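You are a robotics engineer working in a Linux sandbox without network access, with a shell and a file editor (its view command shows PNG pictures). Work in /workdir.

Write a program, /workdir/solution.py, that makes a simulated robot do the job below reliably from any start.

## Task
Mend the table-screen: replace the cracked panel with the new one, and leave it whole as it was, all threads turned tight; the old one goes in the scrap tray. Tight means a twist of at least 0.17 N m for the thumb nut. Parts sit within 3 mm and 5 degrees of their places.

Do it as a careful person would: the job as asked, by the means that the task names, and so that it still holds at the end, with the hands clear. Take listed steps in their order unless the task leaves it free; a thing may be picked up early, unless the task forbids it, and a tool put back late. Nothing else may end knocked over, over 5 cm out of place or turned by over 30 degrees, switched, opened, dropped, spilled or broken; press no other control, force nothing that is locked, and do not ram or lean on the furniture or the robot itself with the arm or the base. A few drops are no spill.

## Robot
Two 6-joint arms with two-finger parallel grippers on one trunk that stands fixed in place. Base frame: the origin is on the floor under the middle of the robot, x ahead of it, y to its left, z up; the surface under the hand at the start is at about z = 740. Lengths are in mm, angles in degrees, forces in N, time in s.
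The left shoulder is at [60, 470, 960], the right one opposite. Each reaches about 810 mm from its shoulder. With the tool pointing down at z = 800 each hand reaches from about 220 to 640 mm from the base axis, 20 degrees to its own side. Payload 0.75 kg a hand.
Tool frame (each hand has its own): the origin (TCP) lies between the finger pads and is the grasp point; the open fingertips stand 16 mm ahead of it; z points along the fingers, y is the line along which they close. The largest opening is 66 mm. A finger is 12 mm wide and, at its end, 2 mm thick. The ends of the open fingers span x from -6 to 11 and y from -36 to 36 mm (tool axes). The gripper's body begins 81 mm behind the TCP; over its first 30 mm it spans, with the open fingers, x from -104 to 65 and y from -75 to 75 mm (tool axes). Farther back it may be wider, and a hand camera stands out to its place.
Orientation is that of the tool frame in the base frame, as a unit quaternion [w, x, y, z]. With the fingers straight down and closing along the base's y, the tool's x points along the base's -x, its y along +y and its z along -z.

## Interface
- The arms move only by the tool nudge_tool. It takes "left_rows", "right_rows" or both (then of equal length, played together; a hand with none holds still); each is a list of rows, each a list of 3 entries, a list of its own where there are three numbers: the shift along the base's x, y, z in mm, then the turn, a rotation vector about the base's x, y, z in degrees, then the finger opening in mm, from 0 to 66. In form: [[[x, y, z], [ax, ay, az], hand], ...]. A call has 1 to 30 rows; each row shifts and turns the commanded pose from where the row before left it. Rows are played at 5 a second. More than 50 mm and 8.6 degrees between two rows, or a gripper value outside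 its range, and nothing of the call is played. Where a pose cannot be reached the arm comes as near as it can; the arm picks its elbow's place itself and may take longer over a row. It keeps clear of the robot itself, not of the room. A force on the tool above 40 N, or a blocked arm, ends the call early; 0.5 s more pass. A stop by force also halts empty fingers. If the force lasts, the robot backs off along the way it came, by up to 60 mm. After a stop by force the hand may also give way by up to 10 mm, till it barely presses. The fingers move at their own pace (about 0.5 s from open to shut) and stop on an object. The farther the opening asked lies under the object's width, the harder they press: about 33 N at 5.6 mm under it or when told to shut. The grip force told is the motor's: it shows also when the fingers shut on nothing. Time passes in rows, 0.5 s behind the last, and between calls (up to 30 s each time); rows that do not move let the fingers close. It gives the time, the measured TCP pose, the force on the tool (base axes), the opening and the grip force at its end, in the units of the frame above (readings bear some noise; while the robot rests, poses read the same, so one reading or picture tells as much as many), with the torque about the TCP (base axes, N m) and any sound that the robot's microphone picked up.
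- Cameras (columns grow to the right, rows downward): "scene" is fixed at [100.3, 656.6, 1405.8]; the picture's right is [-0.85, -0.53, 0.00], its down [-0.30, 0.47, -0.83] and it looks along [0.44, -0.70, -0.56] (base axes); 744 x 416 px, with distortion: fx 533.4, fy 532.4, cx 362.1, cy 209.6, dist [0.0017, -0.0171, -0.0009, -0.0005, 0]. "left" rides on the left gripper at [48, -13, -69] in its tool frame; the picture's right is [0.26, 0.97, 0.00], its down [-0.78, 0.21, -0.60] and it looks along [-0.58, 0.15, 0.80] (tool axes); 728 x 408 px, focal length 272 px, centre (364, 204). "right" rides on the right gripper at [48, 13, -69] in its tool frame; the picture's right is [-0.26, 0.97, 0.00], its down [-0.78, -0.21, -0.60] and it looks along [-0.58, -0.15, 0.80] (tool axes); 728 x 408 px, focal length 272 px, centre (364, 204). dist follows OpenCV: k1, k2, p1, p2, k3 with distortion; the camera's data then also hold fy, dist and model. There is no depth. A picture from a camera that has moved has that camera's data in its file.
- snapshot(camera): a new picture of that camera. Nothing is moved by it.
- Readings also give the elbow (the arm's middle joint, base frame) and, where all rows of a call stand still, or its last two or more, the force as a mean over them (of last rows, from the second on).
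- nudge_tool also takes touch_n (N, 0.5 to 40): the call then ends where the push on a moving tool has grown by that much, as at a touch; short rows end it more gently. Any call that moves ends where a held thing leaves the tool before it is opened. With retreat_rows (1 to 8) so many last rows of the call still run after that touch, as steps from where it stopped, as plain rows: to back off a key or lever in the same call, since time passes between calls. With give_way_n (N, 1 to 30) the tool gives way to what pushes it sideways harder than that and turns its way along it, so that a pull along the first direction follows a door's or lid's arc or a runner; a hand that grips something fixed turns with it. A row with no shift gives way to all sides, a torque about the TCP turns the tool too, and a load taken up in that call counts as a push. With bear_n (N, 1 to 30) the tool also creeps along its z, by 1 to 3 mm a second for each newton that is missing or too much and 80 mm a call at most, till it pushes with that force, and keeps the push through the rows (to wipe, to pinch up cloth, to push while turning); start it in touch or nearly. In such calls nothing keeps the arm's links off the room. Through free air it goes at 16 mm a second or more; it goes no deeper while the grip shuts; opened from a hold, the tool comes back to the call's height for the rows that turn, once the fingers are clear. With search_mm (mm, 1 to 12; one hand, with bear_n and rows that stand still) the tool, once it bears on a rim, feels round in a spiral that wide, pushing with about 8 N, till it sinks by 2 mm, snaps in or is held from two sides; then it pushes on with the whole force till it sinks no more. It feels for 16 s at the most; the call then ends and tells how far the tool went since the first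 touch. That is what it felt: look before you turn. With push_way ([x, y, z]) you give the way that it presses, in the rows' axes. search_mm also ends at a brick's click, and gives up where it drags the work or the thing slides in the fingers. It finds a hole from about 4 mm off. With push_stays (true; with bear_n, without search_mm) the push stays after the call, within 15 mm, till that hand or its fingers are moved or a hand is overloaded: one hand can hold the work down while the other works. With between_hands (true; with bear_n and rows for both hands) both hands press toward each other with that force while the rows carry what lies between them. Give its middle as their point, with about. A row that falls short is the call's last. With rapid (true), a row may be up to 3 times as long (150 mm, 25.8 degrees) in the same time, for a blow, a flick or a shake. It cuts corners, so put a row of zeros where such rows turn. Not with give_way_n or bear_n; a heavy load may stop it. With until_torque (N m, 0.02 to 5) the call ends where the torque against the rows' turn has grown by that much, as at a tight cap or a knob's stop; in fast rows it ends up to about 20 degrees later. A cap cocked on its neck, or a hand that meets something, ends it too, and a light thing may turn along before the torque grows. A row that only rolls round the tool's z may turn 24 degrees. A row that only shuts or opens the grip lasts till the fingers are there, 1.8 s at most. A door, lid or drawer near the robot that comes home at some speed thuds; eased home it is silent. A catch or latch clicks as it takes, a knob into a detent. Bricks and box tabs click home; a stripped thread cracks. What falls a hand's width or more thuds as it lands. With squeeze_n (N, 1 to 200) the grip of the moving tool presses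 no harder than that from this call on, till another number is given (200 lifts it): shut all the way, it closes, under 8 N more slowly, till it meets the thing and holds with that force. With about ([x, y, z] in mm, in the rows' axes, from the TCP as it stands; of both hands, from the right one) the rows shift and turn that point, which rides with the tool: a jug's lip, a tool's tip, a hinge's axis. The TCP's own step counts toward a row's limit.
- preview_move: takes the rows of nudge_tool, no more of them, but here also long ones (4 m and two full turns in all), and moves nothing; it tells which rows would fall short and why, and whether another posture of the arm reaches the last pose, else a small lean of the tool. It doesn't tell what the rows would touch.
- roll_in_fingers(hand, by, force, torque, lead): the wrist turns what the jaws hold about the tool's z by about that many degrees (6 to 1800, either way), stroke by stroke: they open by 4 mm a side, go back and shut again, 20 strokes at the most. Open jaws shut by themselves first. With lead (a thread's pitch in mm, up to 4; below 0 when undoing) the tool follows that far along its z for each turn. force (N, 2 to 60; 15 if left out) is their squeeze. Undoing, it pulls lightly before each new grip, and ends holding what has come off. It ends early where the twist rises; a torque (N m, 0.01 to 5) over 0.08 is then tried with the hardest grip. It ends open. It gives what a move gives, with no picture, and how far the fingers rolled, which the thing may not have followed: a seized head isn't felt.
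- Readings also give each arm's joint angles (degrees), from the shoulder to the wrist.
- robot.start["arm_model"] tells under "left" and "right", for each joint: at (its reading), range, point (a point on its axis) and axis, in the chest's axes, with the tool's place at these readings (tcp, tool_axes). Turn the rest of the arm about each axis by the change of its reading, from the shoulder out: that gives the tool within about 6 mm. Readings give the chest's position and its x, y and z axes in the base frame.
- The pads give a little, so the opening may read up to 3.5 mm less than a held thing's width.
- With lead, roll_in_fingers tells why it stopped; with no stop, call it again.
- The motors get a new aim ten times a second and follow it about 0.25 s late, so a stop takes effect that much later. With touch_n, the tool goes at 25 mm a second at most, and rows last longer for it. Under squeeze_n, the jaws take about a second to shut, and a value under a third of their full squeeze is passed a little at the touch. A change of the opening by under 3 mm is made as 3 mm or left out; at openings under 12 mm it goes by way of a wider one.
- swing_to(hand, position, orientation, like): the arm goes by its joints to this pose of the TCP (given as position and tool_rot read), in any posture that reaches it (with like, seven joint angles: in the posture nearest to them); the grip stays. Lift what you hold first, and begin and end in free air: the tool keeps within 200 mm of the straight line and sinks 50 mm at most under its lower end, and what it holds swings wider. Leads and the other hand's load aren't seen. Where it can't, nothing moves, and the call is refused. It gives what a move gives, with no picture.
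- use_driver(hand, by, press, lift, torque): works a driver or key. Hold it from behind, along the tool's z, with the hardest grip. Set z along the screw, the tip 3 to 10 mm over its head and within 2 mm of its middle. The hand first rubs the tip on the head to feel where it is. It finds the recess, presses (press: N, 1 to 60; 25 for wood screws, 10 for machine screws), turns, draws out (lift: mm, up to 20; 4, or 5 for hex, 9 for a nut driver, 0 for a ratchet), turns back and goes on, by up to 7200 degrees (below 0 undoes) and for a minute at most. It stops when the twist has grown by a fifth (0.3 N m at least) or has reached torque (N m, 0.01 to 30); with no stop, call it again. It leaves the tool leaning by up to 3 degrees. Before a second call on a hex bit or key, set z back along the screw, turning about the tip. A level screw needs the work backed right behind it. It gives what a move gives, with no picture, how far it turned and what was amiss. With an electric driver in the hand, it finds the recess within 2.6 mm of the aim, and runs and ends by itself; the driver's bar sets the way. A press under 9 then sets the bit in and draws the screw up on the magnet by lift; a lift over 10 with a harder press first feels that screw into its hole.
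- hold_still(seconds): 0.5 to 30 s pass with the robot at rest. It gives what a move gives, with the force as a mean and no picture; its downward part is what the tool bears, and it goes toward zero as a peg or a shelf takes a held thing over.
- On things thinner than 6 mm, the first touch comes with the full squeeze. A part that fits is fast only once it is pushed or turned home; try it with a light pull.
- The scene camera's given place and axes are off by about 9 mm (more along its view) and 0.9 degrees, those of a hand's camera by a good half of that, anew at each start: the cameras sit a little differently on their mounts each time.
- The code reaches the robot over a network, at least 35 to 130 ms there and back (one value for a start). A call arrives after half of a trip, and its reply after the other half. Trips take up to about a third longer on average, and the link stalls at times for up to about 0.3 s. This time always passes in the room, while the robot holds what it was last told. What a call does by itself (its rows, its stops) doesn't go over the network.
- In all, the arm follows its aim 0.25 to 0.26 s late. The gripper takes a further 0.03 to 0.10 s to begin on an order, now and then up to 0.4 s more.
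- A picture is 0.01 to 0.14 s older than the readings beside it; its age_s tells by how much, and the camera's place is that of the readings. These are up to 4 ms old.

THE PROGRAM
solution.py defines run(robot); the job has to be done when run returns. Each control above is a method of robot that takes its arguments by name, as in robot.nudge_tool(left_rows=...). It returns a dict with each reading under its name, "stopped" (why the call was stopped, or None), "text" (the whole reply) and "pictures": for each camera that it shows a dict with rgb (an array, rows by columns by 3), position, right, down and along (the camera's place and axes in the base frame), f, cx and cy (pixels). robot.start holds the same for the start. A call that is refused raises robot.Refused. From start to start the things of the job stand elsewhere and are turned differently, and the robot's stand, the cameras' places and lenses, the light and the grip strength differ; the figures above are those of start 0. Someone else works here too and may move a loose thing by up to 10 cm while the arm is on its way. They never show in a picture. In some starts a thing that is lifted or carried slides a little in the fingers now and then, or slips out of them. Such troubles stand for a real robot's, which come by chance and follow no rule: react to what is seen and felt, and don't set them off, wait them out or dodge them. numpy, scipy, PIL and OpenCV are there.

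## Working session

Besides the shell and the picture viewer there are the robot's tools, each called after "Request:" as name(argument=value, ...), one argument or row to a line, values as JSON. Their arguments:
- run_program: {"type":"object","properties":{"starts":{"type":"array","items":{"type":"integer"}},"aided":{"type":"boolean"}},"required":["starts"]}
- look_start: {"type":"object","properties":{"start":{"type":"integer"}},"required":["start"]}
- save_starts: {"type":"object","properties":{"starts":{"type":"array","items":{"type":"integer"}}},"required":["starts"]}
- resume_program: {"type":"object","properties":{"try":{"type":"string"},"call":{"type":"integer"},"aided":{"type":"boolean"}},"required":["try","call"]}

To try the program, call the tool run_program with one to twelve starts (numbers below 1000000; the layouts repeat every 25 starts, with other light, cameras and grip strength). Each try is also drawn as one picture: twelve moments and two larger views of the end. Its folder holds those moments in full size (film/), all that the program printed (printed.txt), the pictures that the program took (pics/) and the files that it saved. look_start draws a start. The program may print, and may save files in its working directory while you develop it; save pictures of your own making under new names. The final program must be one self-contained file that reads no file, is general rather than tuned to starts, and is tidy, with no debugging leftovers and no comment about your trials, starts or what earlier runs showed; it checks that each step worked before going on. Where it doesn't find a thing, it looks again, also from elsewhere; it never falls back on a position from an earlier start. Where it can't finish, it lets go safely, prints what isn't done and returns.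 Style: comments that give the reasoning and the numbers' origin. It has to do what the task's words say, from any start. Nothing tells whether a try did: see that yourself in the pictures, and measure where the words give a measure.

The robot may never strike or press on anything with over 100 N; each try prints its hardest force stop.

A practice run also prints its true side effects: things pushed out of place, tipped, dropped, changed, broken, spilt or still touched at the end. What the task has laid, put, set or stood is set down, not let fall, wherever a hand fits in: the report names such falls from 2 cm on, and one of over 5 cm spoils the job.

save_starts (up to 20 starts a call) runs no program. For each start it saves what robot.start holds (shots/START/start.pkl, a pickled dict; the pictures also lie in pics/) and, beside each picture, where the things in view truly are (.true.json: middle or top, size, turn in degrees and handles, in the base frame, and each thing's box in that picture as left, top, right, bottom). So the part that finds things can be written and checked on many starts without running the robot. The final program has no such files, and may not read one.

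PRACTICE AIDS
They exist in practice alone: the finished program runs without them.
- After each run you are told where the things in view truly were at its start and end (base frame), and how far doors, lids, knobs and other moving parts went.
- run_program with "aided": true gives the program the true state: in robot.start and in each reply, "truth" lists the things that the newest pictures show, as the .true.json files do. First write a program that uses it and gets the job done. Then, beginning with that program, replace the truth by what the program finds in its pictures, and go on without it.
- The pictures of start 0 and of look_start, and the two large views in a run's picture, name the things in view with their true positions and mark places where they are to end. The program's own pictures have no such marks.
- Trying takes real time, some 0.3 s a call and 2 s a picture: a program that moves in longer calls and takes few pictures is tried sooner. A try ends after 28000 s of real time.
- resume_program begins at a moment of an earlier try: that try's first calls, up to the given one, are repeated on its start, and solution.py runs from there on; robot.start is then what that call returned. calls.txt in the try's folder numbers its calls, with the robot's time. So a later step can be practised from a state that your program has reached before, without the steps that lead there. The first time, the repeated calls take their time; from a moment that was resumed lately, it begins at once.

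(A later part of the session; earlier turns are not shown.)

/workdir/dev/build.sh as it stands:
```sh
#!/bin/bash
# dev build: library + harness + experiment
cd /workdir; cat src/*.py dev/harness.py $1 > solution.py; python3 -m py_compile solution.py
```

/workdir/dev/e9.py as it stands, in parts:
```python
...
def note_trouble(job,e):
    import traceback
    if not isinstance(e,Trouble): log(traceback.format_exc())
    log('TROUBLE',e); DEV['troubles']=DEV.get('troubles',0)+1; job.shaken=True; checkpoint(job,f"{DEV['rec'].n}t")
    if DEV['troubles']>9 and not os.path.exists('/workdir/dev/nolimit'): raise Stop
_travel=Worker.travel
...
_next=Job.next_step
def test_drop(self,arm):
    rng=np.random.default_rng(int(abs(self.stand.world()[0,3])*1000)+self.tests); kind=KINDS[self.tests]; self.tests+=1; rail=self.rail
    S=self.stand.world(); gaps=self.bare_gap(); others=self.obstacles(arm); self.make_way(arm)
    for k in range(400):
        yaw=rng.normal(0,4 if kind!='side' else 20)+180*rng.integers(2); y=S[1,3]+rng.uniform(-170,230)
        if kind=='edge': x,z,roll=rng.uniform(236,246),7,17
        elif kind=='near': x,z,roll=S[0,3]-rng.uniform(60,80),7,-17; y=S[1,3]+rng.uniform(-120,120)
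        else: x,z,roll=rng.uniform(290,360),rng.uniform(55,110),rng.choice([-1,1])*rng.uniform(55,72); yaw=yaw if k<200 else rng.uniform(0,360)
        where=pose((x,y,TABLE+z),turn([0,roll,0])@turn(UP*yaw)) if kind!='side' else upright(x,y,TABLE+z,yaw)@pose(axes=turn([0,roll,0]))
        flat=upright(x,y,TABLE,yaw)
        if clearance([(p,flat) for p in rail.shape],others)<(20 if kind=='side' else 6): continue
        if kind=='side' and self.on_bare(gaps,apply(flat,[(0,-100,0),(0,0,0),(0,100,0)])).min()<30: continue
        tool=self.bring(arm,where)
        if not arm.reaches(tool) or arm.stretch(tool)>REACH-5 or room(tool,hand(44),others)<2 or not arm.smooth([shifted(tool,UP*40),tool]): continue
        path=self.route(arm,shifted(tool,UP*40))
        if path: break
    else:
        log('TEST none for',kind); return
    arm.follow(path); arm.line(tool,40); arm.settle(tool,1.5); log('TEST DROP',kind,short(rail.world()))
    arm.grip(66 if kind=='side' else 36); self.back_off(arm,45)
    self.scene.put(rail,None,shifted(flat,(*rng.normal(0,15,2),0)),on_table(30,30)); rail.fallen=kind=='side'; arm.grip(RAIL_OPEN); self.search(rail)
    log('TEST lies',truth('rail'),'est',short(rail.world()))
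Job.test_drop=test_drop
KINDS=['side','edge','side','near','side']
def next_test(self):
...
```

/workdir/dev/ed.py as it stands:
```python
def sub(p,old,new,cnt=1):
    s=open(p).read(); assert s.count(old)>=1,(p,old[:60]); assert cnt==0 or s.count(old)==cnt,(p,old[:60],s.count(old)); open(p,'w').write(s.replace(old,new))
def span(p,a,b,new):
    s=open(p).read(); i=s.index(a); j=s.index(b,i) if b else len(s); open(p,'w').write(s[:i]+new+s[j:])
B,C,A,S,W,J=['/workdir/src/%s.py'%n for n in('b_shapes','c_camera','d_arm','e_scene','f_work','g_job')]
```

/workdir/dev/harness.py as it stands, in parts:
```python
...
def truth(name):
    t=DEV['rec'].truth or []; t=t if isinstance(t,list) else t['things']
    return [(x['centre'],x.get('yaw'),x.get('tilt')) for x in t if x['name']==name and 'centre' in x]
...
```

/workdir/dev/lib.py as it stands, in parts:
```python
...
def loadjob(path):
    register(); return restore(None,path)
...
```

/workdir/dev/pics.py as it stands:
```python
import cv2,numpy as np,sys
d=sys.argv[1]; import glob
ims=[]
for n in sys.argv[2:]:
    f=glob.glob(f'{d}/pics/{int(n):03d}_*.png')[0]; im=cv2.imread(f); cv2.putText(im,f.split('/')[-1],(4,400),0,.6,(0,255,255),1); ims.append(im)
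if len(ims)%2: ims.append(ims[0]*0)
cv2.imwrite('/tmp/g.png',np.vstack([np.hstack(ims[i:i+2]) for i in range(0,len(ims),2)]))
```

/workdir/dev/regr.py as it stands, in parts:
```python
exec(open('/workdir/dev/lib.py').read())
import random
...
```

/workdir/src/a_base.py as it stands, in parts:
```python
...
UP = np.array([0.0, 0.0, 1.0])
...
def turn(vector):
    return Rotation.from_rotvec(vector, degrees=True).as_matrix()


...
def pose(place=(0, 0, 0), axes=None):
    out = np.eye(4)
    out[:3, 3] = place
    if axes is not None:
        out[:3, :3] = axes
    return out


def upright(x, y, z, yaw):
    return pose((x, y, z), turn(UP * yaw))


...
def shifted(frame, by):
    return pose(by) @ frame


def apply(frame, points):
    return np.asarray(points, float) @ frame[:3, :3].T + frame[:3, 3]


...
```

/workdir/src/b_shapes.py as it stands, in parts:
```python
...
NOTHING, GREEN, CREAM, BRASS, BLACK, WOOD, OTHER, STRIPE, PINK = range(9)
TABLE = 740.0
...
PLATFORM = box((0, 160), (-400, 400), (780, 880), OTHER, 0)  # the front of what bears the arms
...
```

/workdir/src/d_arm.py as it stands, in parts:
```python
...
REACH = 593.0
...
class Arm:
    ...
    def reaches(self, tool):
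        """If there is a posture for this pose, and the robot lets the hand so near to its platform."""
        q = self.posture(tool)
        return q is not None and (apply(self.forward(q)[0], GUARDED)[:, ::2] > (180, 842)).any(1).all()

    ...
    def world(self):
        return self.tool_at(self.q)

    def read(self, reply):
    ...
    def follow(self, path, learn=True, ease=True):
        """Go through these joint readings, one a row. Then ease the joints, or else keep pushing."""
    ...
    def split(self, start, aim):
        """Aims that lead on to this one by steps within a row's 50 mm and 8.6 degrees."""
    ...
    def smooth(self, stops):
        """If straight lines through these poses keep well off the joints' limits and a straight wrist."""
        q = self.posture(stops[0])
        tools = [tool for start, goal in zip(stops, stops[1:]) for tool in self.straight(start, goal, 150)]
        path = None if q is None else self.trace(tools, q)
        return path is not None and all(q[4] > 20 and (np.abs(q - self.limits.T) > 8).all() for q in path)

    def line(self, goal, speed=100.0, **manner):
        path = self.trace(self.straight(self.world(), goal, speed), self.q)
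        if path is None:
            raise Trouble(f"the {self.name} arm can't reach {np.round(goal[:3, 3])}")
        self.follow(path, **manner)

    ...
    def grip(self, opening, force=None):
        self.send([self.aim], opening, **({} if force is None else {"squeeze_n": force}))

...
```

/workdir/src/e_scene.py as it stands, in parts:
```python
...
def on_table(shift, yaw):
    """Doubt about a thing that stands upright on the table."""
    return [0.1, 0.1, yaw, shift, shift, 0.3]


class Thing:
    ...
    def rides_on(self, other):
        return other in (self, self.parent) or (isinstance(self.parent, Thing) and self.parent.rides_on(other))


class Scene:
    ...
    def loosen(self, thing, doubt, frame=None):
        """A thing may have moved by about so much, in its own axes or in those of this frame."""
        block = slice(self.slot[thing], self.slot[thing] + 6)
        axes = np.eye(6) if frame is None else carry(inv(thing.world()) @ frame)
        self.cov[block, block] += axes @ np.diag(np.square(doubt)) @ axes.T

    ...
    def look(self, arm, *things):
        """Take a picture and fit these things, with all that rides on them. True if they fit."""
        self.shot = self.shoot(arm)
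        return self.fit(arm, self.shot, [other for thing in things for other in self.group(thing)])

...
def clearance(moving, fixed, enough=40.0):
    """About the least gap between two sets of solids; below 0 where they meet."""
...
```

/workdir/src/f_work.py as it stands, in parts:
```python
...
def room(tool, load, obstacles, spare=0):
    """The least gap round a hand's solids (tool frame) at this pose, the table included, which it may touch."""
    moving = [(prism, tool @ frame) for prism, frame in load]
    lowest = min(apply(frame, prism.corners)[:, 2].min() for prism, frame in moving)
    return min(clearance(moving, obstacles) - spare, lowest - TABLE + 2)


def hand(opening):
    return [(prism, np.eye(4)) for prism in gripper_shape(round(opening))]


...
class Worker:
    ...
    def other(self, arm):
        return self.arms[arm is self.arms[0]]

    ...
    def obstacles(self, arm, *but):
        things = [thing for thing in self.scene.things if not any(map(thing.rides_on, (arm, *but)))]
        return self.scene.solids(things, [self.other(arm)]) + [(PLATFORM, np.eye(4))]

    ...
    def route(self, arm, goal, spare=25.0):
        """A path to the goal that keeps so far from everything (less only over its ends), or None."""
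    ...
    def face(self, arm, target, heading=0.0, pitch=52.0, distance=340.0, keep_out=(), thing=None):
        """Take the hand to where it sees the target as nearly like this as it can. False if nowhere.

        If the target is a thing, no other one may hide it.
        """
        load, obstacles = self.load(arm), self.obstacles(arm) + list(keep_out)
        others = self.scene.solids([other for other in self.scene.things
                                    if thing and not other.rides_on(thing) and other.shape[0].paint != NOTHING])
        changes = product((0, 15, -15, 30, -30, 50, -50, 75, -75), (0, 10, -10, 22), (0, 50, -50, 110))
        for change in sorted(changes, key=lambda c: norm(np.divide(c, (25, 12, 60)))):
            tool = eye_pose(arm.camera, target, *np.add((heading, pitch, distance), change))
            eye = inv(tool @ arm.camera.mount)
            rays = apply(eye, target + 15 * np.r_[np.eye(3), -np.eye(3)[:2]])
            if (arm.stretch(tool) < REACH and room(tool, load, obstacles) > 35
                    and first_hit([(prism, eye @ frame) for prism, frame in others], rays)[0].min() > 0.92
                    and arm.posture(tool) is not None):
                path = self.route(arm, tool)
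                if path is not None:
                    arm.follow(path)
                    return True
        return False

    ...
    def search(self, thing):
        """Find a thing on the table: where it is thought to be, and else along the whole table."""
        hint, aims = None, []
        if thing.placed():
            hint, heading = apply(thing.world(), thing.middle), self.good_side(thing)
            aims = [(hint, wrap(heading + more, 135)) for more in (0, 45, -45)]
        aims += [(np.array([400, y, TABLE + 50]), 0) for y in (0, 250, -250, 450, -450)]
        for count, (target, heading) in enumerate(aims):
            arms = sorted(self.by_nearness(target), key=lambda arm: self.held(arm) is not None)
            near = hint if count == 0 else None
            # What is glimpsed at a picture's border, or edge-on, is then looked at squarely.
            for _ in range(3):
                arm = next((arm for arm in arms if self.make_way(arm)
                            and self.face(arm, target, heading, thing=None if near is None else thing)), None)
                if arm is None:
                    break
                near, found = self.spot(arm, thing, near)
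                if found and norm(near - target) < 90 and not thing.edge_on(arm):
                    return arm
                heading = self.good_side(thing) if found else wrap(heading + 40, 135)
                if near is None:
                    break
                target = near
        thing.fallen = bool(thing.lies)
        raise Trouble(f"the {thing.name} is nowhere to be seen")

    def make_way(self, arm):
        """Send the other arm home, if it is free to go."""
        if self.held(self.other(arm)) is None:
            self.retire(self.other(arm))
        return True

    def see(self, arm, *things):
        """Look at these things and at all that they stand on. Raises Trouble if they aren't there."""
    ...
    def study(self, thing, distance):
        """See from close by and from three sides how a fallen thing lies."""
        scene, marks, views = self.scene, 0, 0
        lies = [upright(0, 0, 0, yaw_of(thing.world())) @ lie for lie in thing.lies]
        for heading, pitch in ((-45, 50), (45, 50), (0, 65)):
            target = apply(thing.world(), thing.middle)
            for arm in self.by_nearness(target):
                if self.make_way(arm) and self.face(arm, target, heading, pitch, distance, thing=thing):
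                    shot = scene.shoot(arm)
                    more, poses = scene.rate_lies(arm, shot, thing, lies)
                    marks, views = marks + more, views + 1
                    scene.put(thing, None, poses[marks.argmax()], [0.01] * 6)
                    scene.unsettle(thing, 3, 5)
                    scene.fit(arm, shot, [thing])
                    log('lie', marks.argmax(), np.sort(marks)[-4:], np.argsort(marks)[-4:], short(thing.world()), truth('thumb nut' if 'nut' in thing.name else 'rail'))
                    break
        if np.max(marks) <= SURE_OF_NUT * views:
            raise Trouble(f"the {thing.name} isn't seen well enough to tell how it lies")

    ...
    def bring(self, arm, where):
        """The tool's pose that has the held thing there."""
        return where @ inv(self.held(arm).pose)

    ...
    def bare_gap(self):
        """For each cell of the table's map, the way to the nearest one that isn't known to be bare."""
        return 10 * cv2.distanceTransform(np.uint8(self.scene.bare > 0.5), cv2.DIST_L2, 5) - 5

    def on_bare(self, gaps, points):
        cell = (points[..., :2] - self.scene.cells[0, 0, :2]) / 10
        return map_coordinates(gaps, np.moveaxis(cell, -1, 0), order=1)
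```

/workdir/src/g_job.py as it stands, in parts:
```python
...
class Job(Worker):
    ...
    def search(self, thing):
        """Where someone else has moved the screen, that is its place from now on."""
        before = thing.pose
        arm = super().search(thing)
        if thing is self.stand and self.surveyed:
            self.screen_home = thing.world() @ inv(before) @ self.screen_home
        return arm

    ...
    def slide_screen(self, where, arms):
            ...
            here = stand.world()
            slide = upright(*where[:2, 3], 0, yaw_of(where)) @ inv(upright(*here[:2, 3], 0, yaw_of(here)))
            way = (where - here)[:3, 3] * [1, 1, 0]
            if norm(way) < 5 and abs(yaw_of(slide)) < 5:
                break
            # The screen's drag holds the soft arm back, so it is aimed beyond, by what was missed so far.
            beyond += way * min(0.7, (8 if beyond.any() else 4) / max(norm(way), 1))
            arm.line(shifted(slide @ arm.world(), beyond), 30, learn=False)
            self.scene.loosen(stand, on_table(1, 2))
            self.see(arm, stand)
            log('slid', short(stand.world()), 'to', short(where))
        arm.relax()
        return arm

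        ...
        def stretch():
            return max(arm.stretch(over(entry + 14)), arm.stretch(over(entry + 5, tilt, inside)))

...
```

```bash
cd /workdir; ls runs/053_start134/pics/*.png | awk -F/ '{print $4}' | tail -42 | tr '\n' ' '; ls runs/053_start134/L02[1-8]*.jpg | tr '\n' ' '; sed -n '208,232p' runs/053_start134/calls.txt | tr '\n' ';'
```

```text
235_left.png 239_left.png 248_left.png 250_left.png 253_left.png 255_left.png 257_left.png 259_left.png 262_right.png 266_left.png 269_right.png 276_left.png 279_left.png 281_left.png 283_left.png 285_left.png 287_left.png 290_left.png 292_left.png 295_right.png 298_left.png 302_right.png 309_left.png 311_left.png 313_left.png 315_left.png 317_left.png 320_left.png 322_left.png 324_left.png 329_right.png 331_right.png 345_right.png 349_left.png 352_left.png 364_left.png 366_left.png 369_left.png 371_left.png 387_left.png 389_left.png 392_left.png runs/053_start134/L0217_39l.jpg runs/053_start134/L0239_40l.jpg runs/053_start134/L0241_41l.jpg runs/053_start134/L0247_42l.jpg runs/053_start134/L0247_43l.jpg runs/053_start134/L0247_44l.jpg runs/053_start134/L0247_45l.jpg runs/053_start134/L0247_46l.jpg runs/053_start134/L0247_47l.jpg runs/053_start134/L0269_48l.jpg runs/053_start134/L0271_49l.jpg runs/053_start134/L0277_50l.jpg runs/053_start134/L0277_51l.jpg runs/053_start134/L0279_52l.jpg runs/053_start134/L0281_53l.jpg runs/053_start134/L0283_54l.jpg runs/053_start134/L0287_55r.jpg runs/053_start134/L0289_56r.jpg 208 497.8 s nudge_tool;209 498.8 s nudge_tool;210 501.1 s nudge_tool;211 502.1 s nudge_tool;212 510.4 s nudge_tool;213 510.5 s snapshot;214 514.6 s nudge_tool;215 514.8 s snapshot;216 521.2 s nudge_tool;217 521.3 s snapshot;218 527.9 s nudge_tool;219 528.0 s snapshot;220 532.3 s nudge_tool;221 532.5 s snapshot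;222 538.3 s nudge_tool;223 538.4 s snapshot;224 543.0 s nudge_tool;225 546.3 s nudge_tool;226 546.4 s snapshot;227 551.5 s nudge_tool;228 555.4 s nudge_tool;229 555.5 s snapshot;230 560.7 s nudge_tool;231 564.5 s nudge_tool;232 564.6 s snapshot;
```

```bash
cd /workdir; ls runs/053_start134/pics/*.png | awk -F/ '{print $4}' | tail -52 | head -12| tr '\n' ' '; python3 dev/pics.py runs/053_start134 248 250 253 255 257 259
```

```text
161_right.png 167_right.png 175_right.png 183_right.png 192_right.png 201_right.png 209_right.png 217_right.png 227_right.png 232_left.png 235_left.png 239_left.png 
```

View /tmp/g.png

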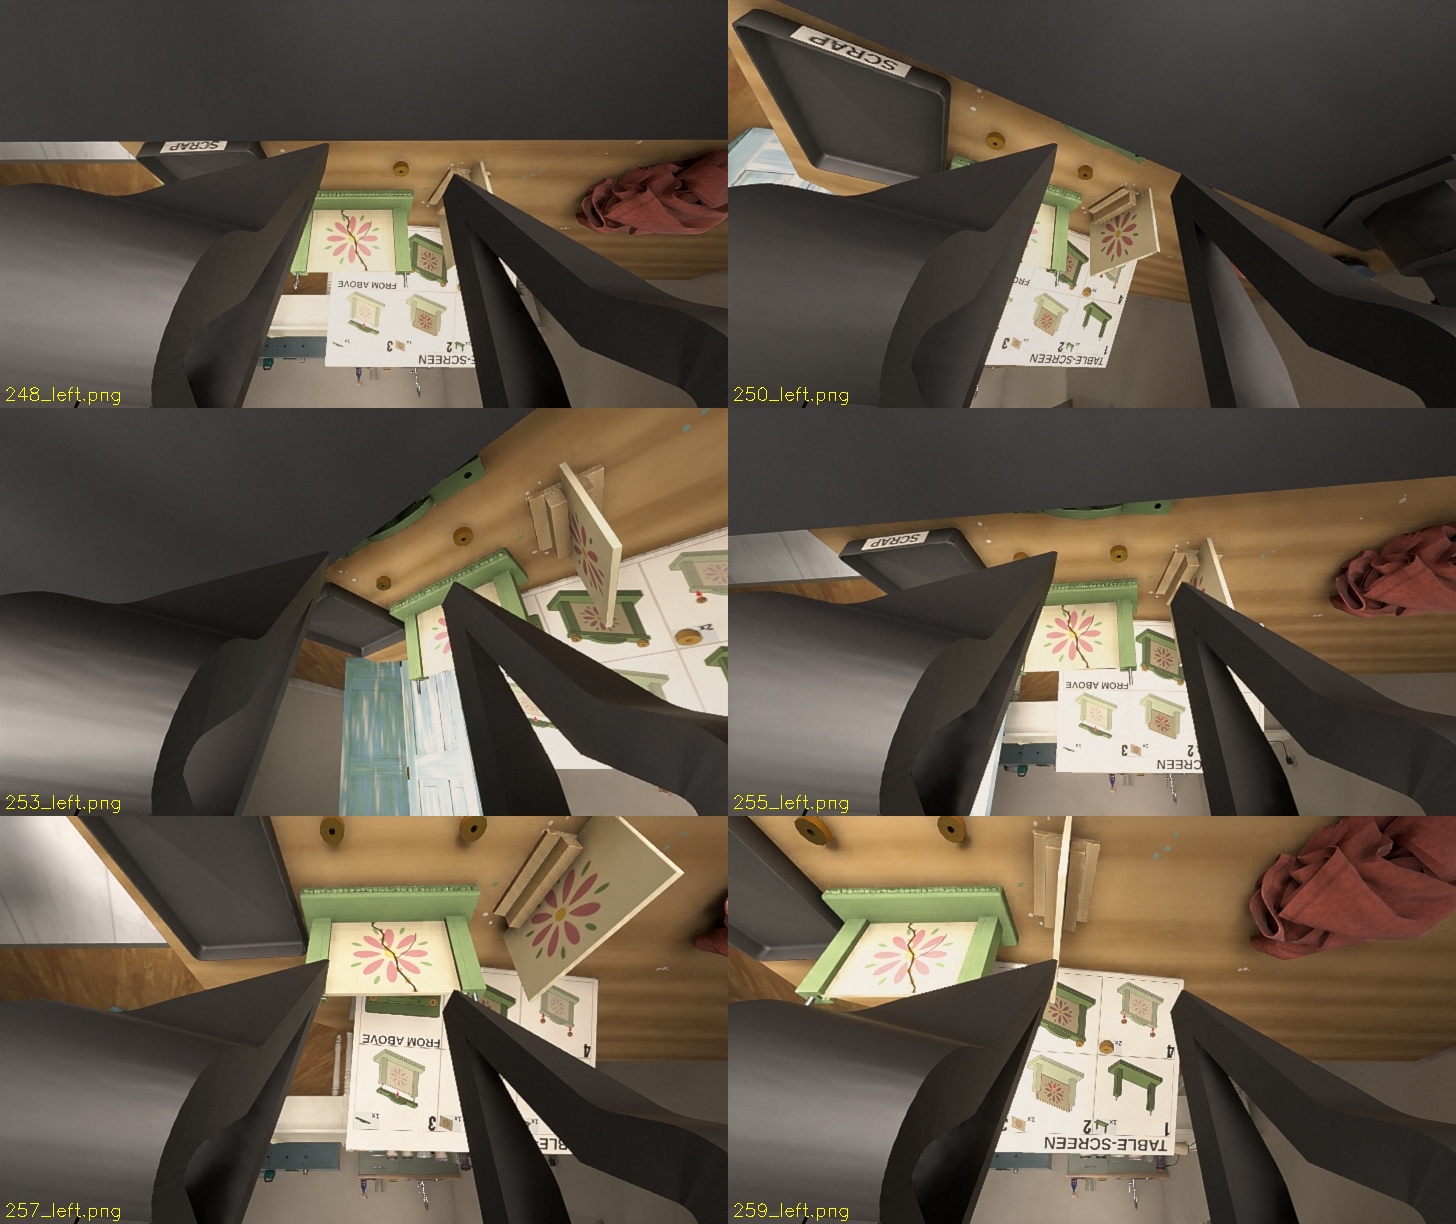

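```bash
cd /workdir; python3 - <<'E'
exec(open('/workdir/dev/ed.py').read())
sub(W,'''        If the target is a thing, no other one may hide it.
''','''        The robot's platform may not hide it, nor may other things if it is a thing itself.
''')
sub(W,'''                                    if thing and not other.rides_on(thing) and other.shape[0].paint != NOTHING])
''','''                                    if thing and not other.rides_on(thing) and other.shape[0].paint != NOTHING])
        others.append((PLATFORM, np.eye(4)))
''')
sub(W,'''        aims += [(np.array([400, y, TABLE + 50]), 0) for y in (0, 250, -250, 450, -450)]
''','''        aims += [(np.array([400, y, TABLE + 50]), 0) for y in (0, 250, -250, 450, -450)]
        aims += [(np.array([270, y, TABLE]), 0) for y in (0, 300, -300)]  # those views miss the front edge
''')
E
sed -n '/TEST DROP edge/,/TEST none/p' runs/053_start130/log.txt | cut -c1-170 | head -40;  sed -n '/TEST DROP near/,/TEST none/p' runs/053_start134/log.txt | cut -c1-170 | head -40; ls runs/053_start126/film
```

```text
[207 488s] TEST DROP edge (243.6,25.1,746.6|-0.1 17.2 -0.7)
[216 510s]   fit l 0.70 rail:0.70/66 s1.3 rail(245.2,22.2,739.9|-0.0 -0.0 -0.2)
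[216 510s] TEST lies [] est (245.2,22.2,739.9|-0.0 -0.0 -0.2)
[216 510s] CHECKPOINT 216
[216 510s] STEP fetch rail
[218 517s]   fit l FAIL 0.39 rail:0.39/82 s1.7 rail(245.2,22.2,739.9|-0.0 -0.0 -0.2)
[222 525s]   fit l FAIL 0.55 rail:0.55/68 s0.3 rail(242.0,22.0,740.0|0.0 0.0 0.0)
[224 532s]   fit l 0.72 rail:0.72/66 s0.8 rail(242.4,21.4,740.0|0.0 -0.0 -1.1)
[224 532s] rescue left 11.0 () (242.4,21.4,740.0|0.0 -0.0 -1.1) (244.5,24.9,772.3|121.4 -123.8 -9.7)
[227 544s]   fit l FAIL 0.00 rail:0.00/64 s0.0 rail(242.4,21.4,740.0|0.0 -0.0 -1.1)
[228 544s]   fit l FAIL 0.00 rail:0.00/64 s0.0 rail(242.4,21.4,740.0|0.0 -0.0 -1.1)
[228 544s] TROUBLE the rail isn't seen where it should be
[228 544s] CHECKPOINT 228t
[228 544s] CHECKPOINT 228
[228 544s] STEP recover
[234 555s]   fit l 0.99 screen:1.00/58 old:0.99/50 s1.8 screen(436.6,32.1,739.7|0.0 -0.0 1.1)
[234 555s] CHECKPOINT 234
[234 555s] STEP fetch rail
[236 561s]   fit l 0.85 rail:0.85/58 s4.8 rail(277.4,44.4,740.1|0.0 -0.0 -1.4)
[238 567s]   lies [0.59 0.44 0.46 0.6  0.51 0.41]
[238 567s]   fit l FAIL 0.64 rail:0.64/71 s0.5 rail(273.0,44.7,755.8|1.2 112.0 -0.8)
[238 567s] lie 3 [0.46 0.51 0.59 0.6 ] [2 4 0 3] (273.0,44.7,755.8|1.2 112.0 -0.8) []
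[240 578s]   lies [0.86 0.56 0.5  0.77 0.54 0.54]
[240 578s]   fit l FAIL 0.86 rail:0.86/77 s0.7 rail(281.3,46.7,740.0|0.0 -0.0 -1.7)
[240 578s] lie 0 [1.   1.06 1.36 1.45] [1 4 3 0] (281.3,46.7,740.0|0.0 -0.0 -1.7) []
[242 588s]   lies [0.95 0.54 0.6  0.77 0.39 0.64]
[242 588s]   fit l 0.98 rail:0.98/95 s0.6 rail(281.5,65.2,740.0|0.0 -0.0 -1.6)
[242 588s] lie 0 [1.56 1.59 2.13 2.4 ] [2 5 3 0] (281.5,65.2,740.0|0.0 -0.0 -1.6) []
[245 601s]   fit l 1.00 rail:1.00/83 s1.4 rail(281.8,64.8,740.1|-0.0 -0.0 -1.5)
[250 612s] TEST held [] (282.2,66.2,783.1|0.3 -0.1 -1.3)
[250 612s] CHECKPOINT 250
[250 612s] STEP test_drop left
[250 612s] TEST none for side
[315 807s] TEST DROP near (356.2,64.6,746.9|26.0 -1.1 -173.6)
[320 816s]   fit l 1.00 rail:1.00/67 s0.6 rail(356.4,65.1,740.0|0.0 0.0 5.3)
[320 816s] TEST lies [] est (356.4,65.1,740.0|0.0 0.0 5.3)
[320 816s] CHECKPOINT 320
[320 816s] STEP fetch rail
[322 820s]   fit l 1.00 rail:1.00/72 s0.2 rail(356.6,65.4,740.0|0.0 0.0 5.4)
[322 820s] rescue left 11.0 () (356.6,65.4,740.0|0.0 0.0 5.4) (354.2,68.7,772.3|-128.0 116.5 -9.2)
[325 831s]   fit l 0.85 rail:0.85/60 s1.5 rail(356.9,62.9,740.2|-0.0 -0.0 5.5)
[327 835s]   fit l 0.95 rail:0.95/57 s0.7 rail(357.3,62.4,740.3|-0.1 -0.0 5.6)
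[330 842s] CHECKPOINT 330
[330 842s] STEP park left
[330 842s] park at (270.0,60.0,739.9|0.0 0.0 0.0)
[338 862s] touch at (271.9,57.6,738.4|-0.8 -0.2 0.3)
[342 866s]   fit l 0.87 rail:0.87/83 s1.0 rail(271.9,58.6,740.0|-0.0 -0.0 0.9)
[342 866s] CHECKPOINT 342
[342 866s] STEP fetch rail
[344 874s]   fit l 0.99 rail:0.99/81 s1.0 rail(272.0,59.2,739.9|-0.0 -0.0 0.4)
[347 884s]   fit l 0.89 rail:0.89/85 s1.1 rail(271.8,59.2,739.9|-0.1 -0.0 1.0)
[352 896s] TEST held [] (271.3,58.1,782.1|0.0 0.2 1.0)
[352 896s] CHECKPOINT 352
[352 896s] STEP test_drop left
[352 896s] TEST none for side
00_0s.png
01_51s.png
02_104s.png
03_164s.png
04_231s.png
05_331s.png
06_467s.png
07_653s.png
08_899s.png
09_1052s.png
10_1239s.png
11_1391s.png
```

```bash
cd /workdir; python3 - <<'E'
exec(open('/workdir/dev/ed.py').read())
P='/workdir/dev/e9.py'
span(P,"def test_drop(","    arm.follow(path); arm.line(tool,40)",'''def test_pose(self,arm,kind,rng):
    rail=self.rail; S=self.stand.world(); gaps=self.bare_gap(); others=self.obstacles(arm)
    for k in range(1500):
        yaw=rng.normal(0,3)+180*rng.integers(2); y=S[1,3]+rng.uniform(-170,230)
        if kind=='edge': x,z,roll=rng.uniform(244,250),7,17
        elif kind=='near': x,z,roll=S[0,3]-rng.uniform(58,80),7,-17; y=S[1,3]+rng.uniform(-120,120)
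        elif kind=='high': x,z,roll=rng.uniform(275,290),rng.uniform(90,170),-rng.uniform(25,65); y=S[1,3]+rng.uniform(-60,60)
        else: x,z,roll=rng.uniform(280,450),rng.uniform(30,70),rng.choice([-1,1])*rng.uniform(58,68); yaw=rng.uniform(0,360); y=S[1,3]+rng.uniform(-100,420)
        where=pose((x,y,TABLE+z),turn([0,roll,0])@turn(UP*yaw)) if kind!='side' else upright(x,y,TABLE+z,yaw)@pose(axes=turn([0,roll,0]))
        flat=upright(x,y,TABLE,yaw)
        if kind=='side' and self.on_bare(gaps,apply(flat,[(0,-100,0),(0,0,0),(0,100,0)])).min()<25: continue
        if clearance([(p,flat) for p in rail.shape],others)<(12 if kind=='side' else 4): continue
        tool=self.bring(arm,where)
        if arm.stretch(tool)>REACH-5 or not arm.reaches(tool) or room(tool,hand(40),others)<1 or not arm.smooth([shifted(tool,UP*40),tool]): continue
        path=self.route(arm,shifted(tool,UP*40),12)
        if path: return path,tool,flat
def test_drop(self,arm):
    rng=np.random.default_rng(int(abs(self.stand.world()[0,3])*1000)+self.tests); kinds=KINDS[self.tests]; self.tests+=1; rail=self.rail
    self.make_way(arm)
    for kind in kinds.split():
        got=test_pose(self,arm,kind,rng)
        if got: break
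    else:
        log('TEST none for',kind); return
    path,tool,flat=got
''')
sub(P,"arm.grip(66 if kind=='side' else 36)","arm.grip(66 if kind in('side','high') else 44)")
sub(P,"rail.fallen=kind=='side'","rail.fallen=kind in('side','high')")
sub(P,"KINDS=['side','edge','side','near','side']","KINDS=['side high','side high','edge near','high']")
sub(P,"if DEV['troubles']>9","if DEV['troubles']>2")
s=open(P).read().replace("truth('rail')","truth('crest rail')"); open(P,'w').write(s)
sub(W,"truth('thumb nut' if 'nut' in thing.name else 'rail')","truth('thumb nut' if 'nut' in thing.name else 'crest rail')")
E
cat > /tmp/t3.py <<'E'
import sys,time; sys.path.insert(0,'dev')
exec(open('dev/lib.py').read()); s=open('dev/e9.py').read(); exec(s[s.index('def test_pose'):s.index('def test_drop')])
import re
def log(*a): pass
for f in sorted(glob.glob('runs/053_start*/log.txt'))[int(sys.argv[1])::2]:
    m=re.search(r'CHECKPOINT (\d+)\n.*STEP test_drop',open(f).read()); job=loadjob(f.replace('log.txt',f'ck_{m[1]}.pkl')); arm=job.rail.parent; o=[]
    for kind in('side','high','edge','near'):
        t=time.time(); g=test_pose(job,arm,kind,np.random.default_rng(1)); o.append(f"{kind}:{np.round(g[2][:2,3]) if g else None} {time.time()-t:.0f}s")
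    print(f[5:17],arm.name,*o,flush=True)
E
(OMP_NUM_THREADS=1 timeout 550 python3 /tmp/t3.py 0 > /tmp/o0 2>&1 &  OMP_NUM_THREADS=1 timeout 550 python3 /tmp/t3.py 1 > /tmp/o1 2>&1; wait); cat /tmp/o0 /tmp/o1
```

```text
053_start125 left side:[366. 363.] 3s high:[275.  10.] 2s edge:[246. -86.] 3s near:[353.  62.] 5s
053_start128 right side:None 2s high:[275. -55.] 2s edge:[ 250. -147.] 5s near:[358. -25.] 2s
053_start131 right side:None 3s high:[275. -49.] 2s edge:[249. -30.] 3s near:[353.  10.] 3s
053_start135 right side:None 2s high:[275. -25.] 2s edge:None 18s near:None 11s
053_start140 right side:None 2s high:[275. -26.] 1s edge:[246.  41.] 1s near:None 8s
053_start145 right side:None 3s high:[275. -23.] 1s edge:[ 250. -115.] 2s near:None 9s
053_start126 left side:[426. 443.] 3s high:[275.  24.] 2s edge:[249.  44.] 2s near:[342.  51.] 2s
053_start130 left side:[364. 422.] 4s high:[275.  11.] 2s edge:[249.  31.] 2s near:[371.  43.] 7s
053_start134 left side:[364. 423.] 2s high:[290.  48.] 2s edge:[249.  32.] 3s near:[362.  45.] 4s
053_start137 right side:None 1s high:[275. -57.] 1s edge:[ 250. -149.] 2s near:[356. -25.] 2s
053_start142 left side:[405. 385.] 1s high:[276. -12.] 5s edge:[249.  47.] 3s near:[333.  86.] 2s
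053_start147 left side:[383. 423.] 3s high:[275.  12.] 2s edge:[246. -84.] 2s near:[356.  32.] 3s
```

```bash
cd /workdir; for n in 302 311; do echo $n; awk '$4=="snapshot" && p=="snapshot"{print $1,$2} {p=$4}' runs/050_start$n/calls.txt; wc -l runs/050_start$n/calls.txt; done; cat dev/sheet.py | head -20; python3 - <<'E'
import glob
for n in(302,311):
    L=[l.split() for l in open(f'/workdir/runs/050_start{n}/calls.txt')]; sn=[int(l[0]) for l in L if l[-1]=='snapshot']; P=sorted(glob.glob(f'/workdir/runs/050_start{n}/pics/*.png'),key=lambda f:int(f.split('/')[-1].split('_')[0])); P=[p for p in P if not p.split('/')[-1].startswith('000')]
    print(len(sn),len(P),[(a,p.split('/')[-1]) for a,b,p in zip(sn,sn[1:],P) if b==a+1])
E
```

```text
302
68 229.9
607 runs/050_start302/calls.txt
311
591 1293.8
596 1301.6
608 runs/050_start311/calls.txt
import cv2,numpy as np,sys,glob
d=sys.argv[1]; ims=[cv2.imread(sorted(glob.glob(f'{d}/L{int(n):04d}_*.jpg'))[-1]) for n in sys.argv[2:]]
if len(ims)%2: ims.append(ims[0]*0)
cv2.imwrite('/tmp/g.png',np.vstack([np.hstack(ims[i:i+2]) for i in range(0,len(ims),2)]))
126 126 [(67, '089_right.png')]
121 121 [(590, '639_right.png'), (595, '644_right.png')]
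```

```bash
cd /workdir; python3 - <<'E'
import cv2,numpy as np,glob
def last(n,upto,k):
    P=sorted(glob.glob(f'/workdir/runs/050_start{n}/pics/*.png'),key=lambda f:int(f.split('/')[-1].split('_')[0])); i=[p.split('/')[-1] for p in P].index(upto); return P[i-k:i+1]
fs=last(302,'089_right.png',1)+last(311,'639_right.png',1)+last(311,'644_right.png',1)
ims=[]
for f in fs:
    im=cv2.imread(f); cv2.putText(im,f.split('/')[-3][-3:]+' '+f.split('/')[-1],(4,400),0,.6,(0,255,255),1); ims.append(im)
cv2.imwrite('/tmp/g.png',np.vstack([np.hstack(ims[i:i+2]) for i in range(0,len(ims),2)]))
E
```

```text
(no output)
```

View /tmp/g.png

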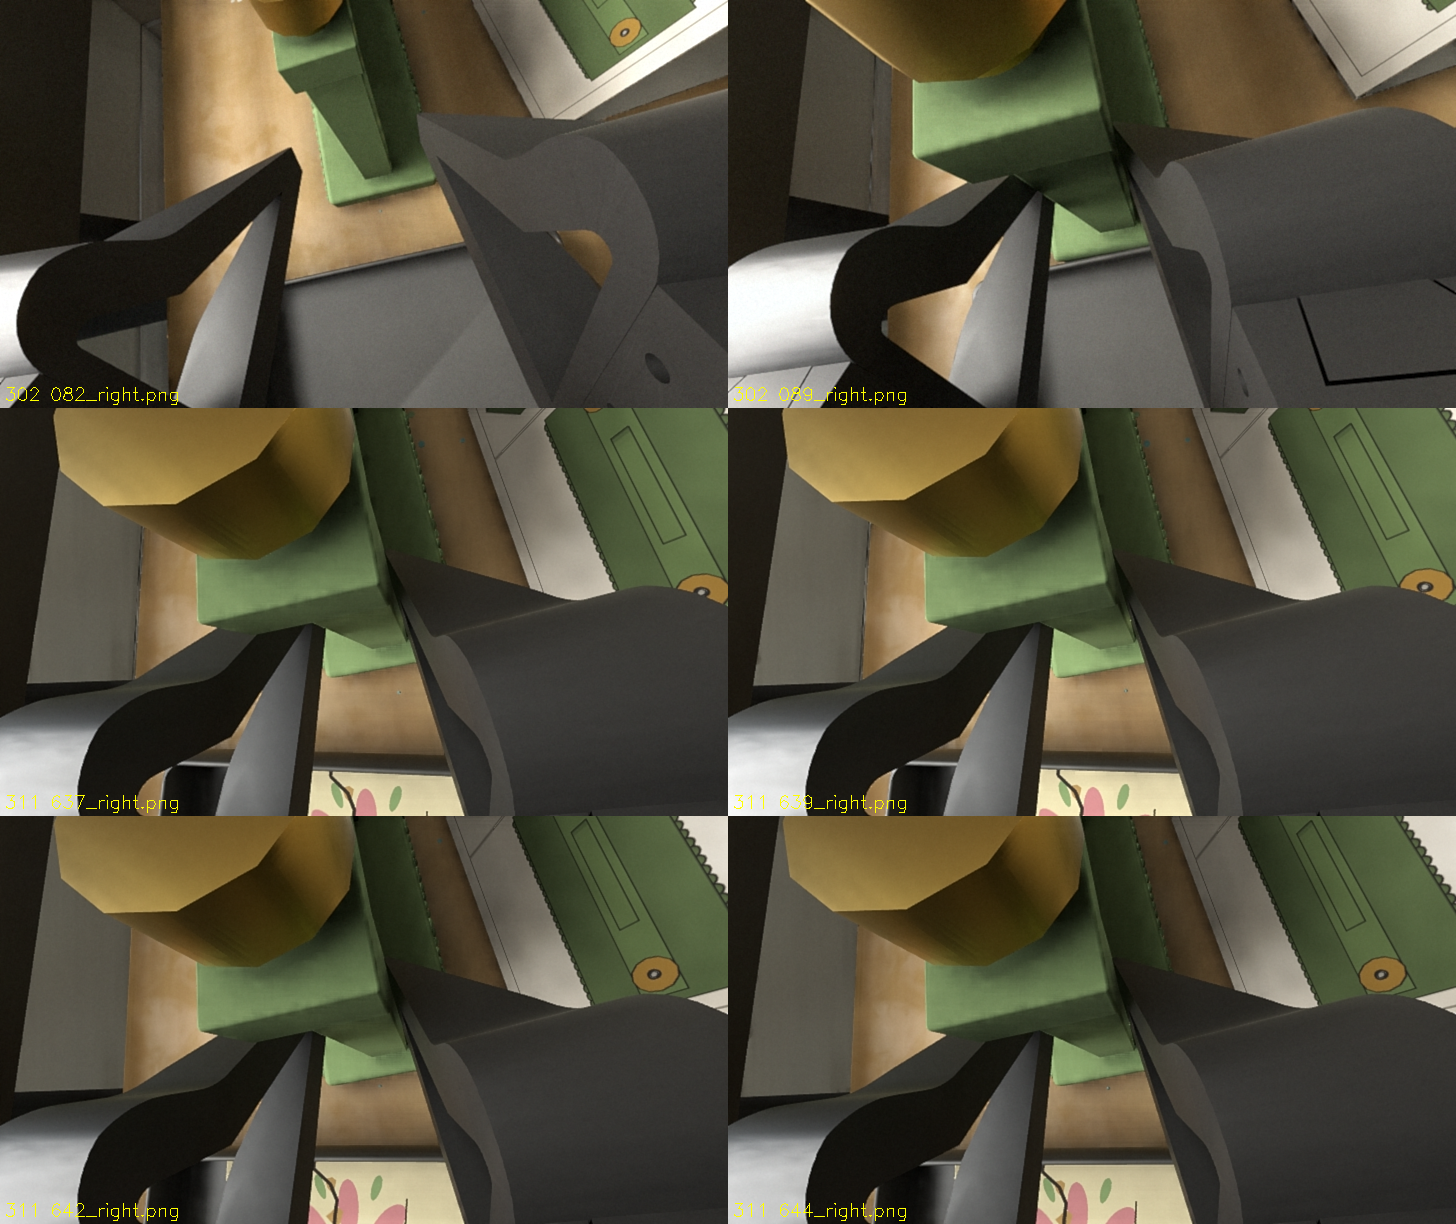

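```bash
cd /workdir; python3 - <<'E'
exec(open('/workdir/dev/ed.py').read())
sub(J,'''            self.scene.loosen(stand, on_table(1, 2))
            self.see(arm, stand)
''','''            # The screen may twist in the fingers. Where it shows too little from so near, their hold is trusted.
            self.scene.loosen(stand, on_table(1, 2))
            self.scene.look(arm, stand)
''')
E
dev/build.sh dev/e9.py
```

```text
(no output)
```

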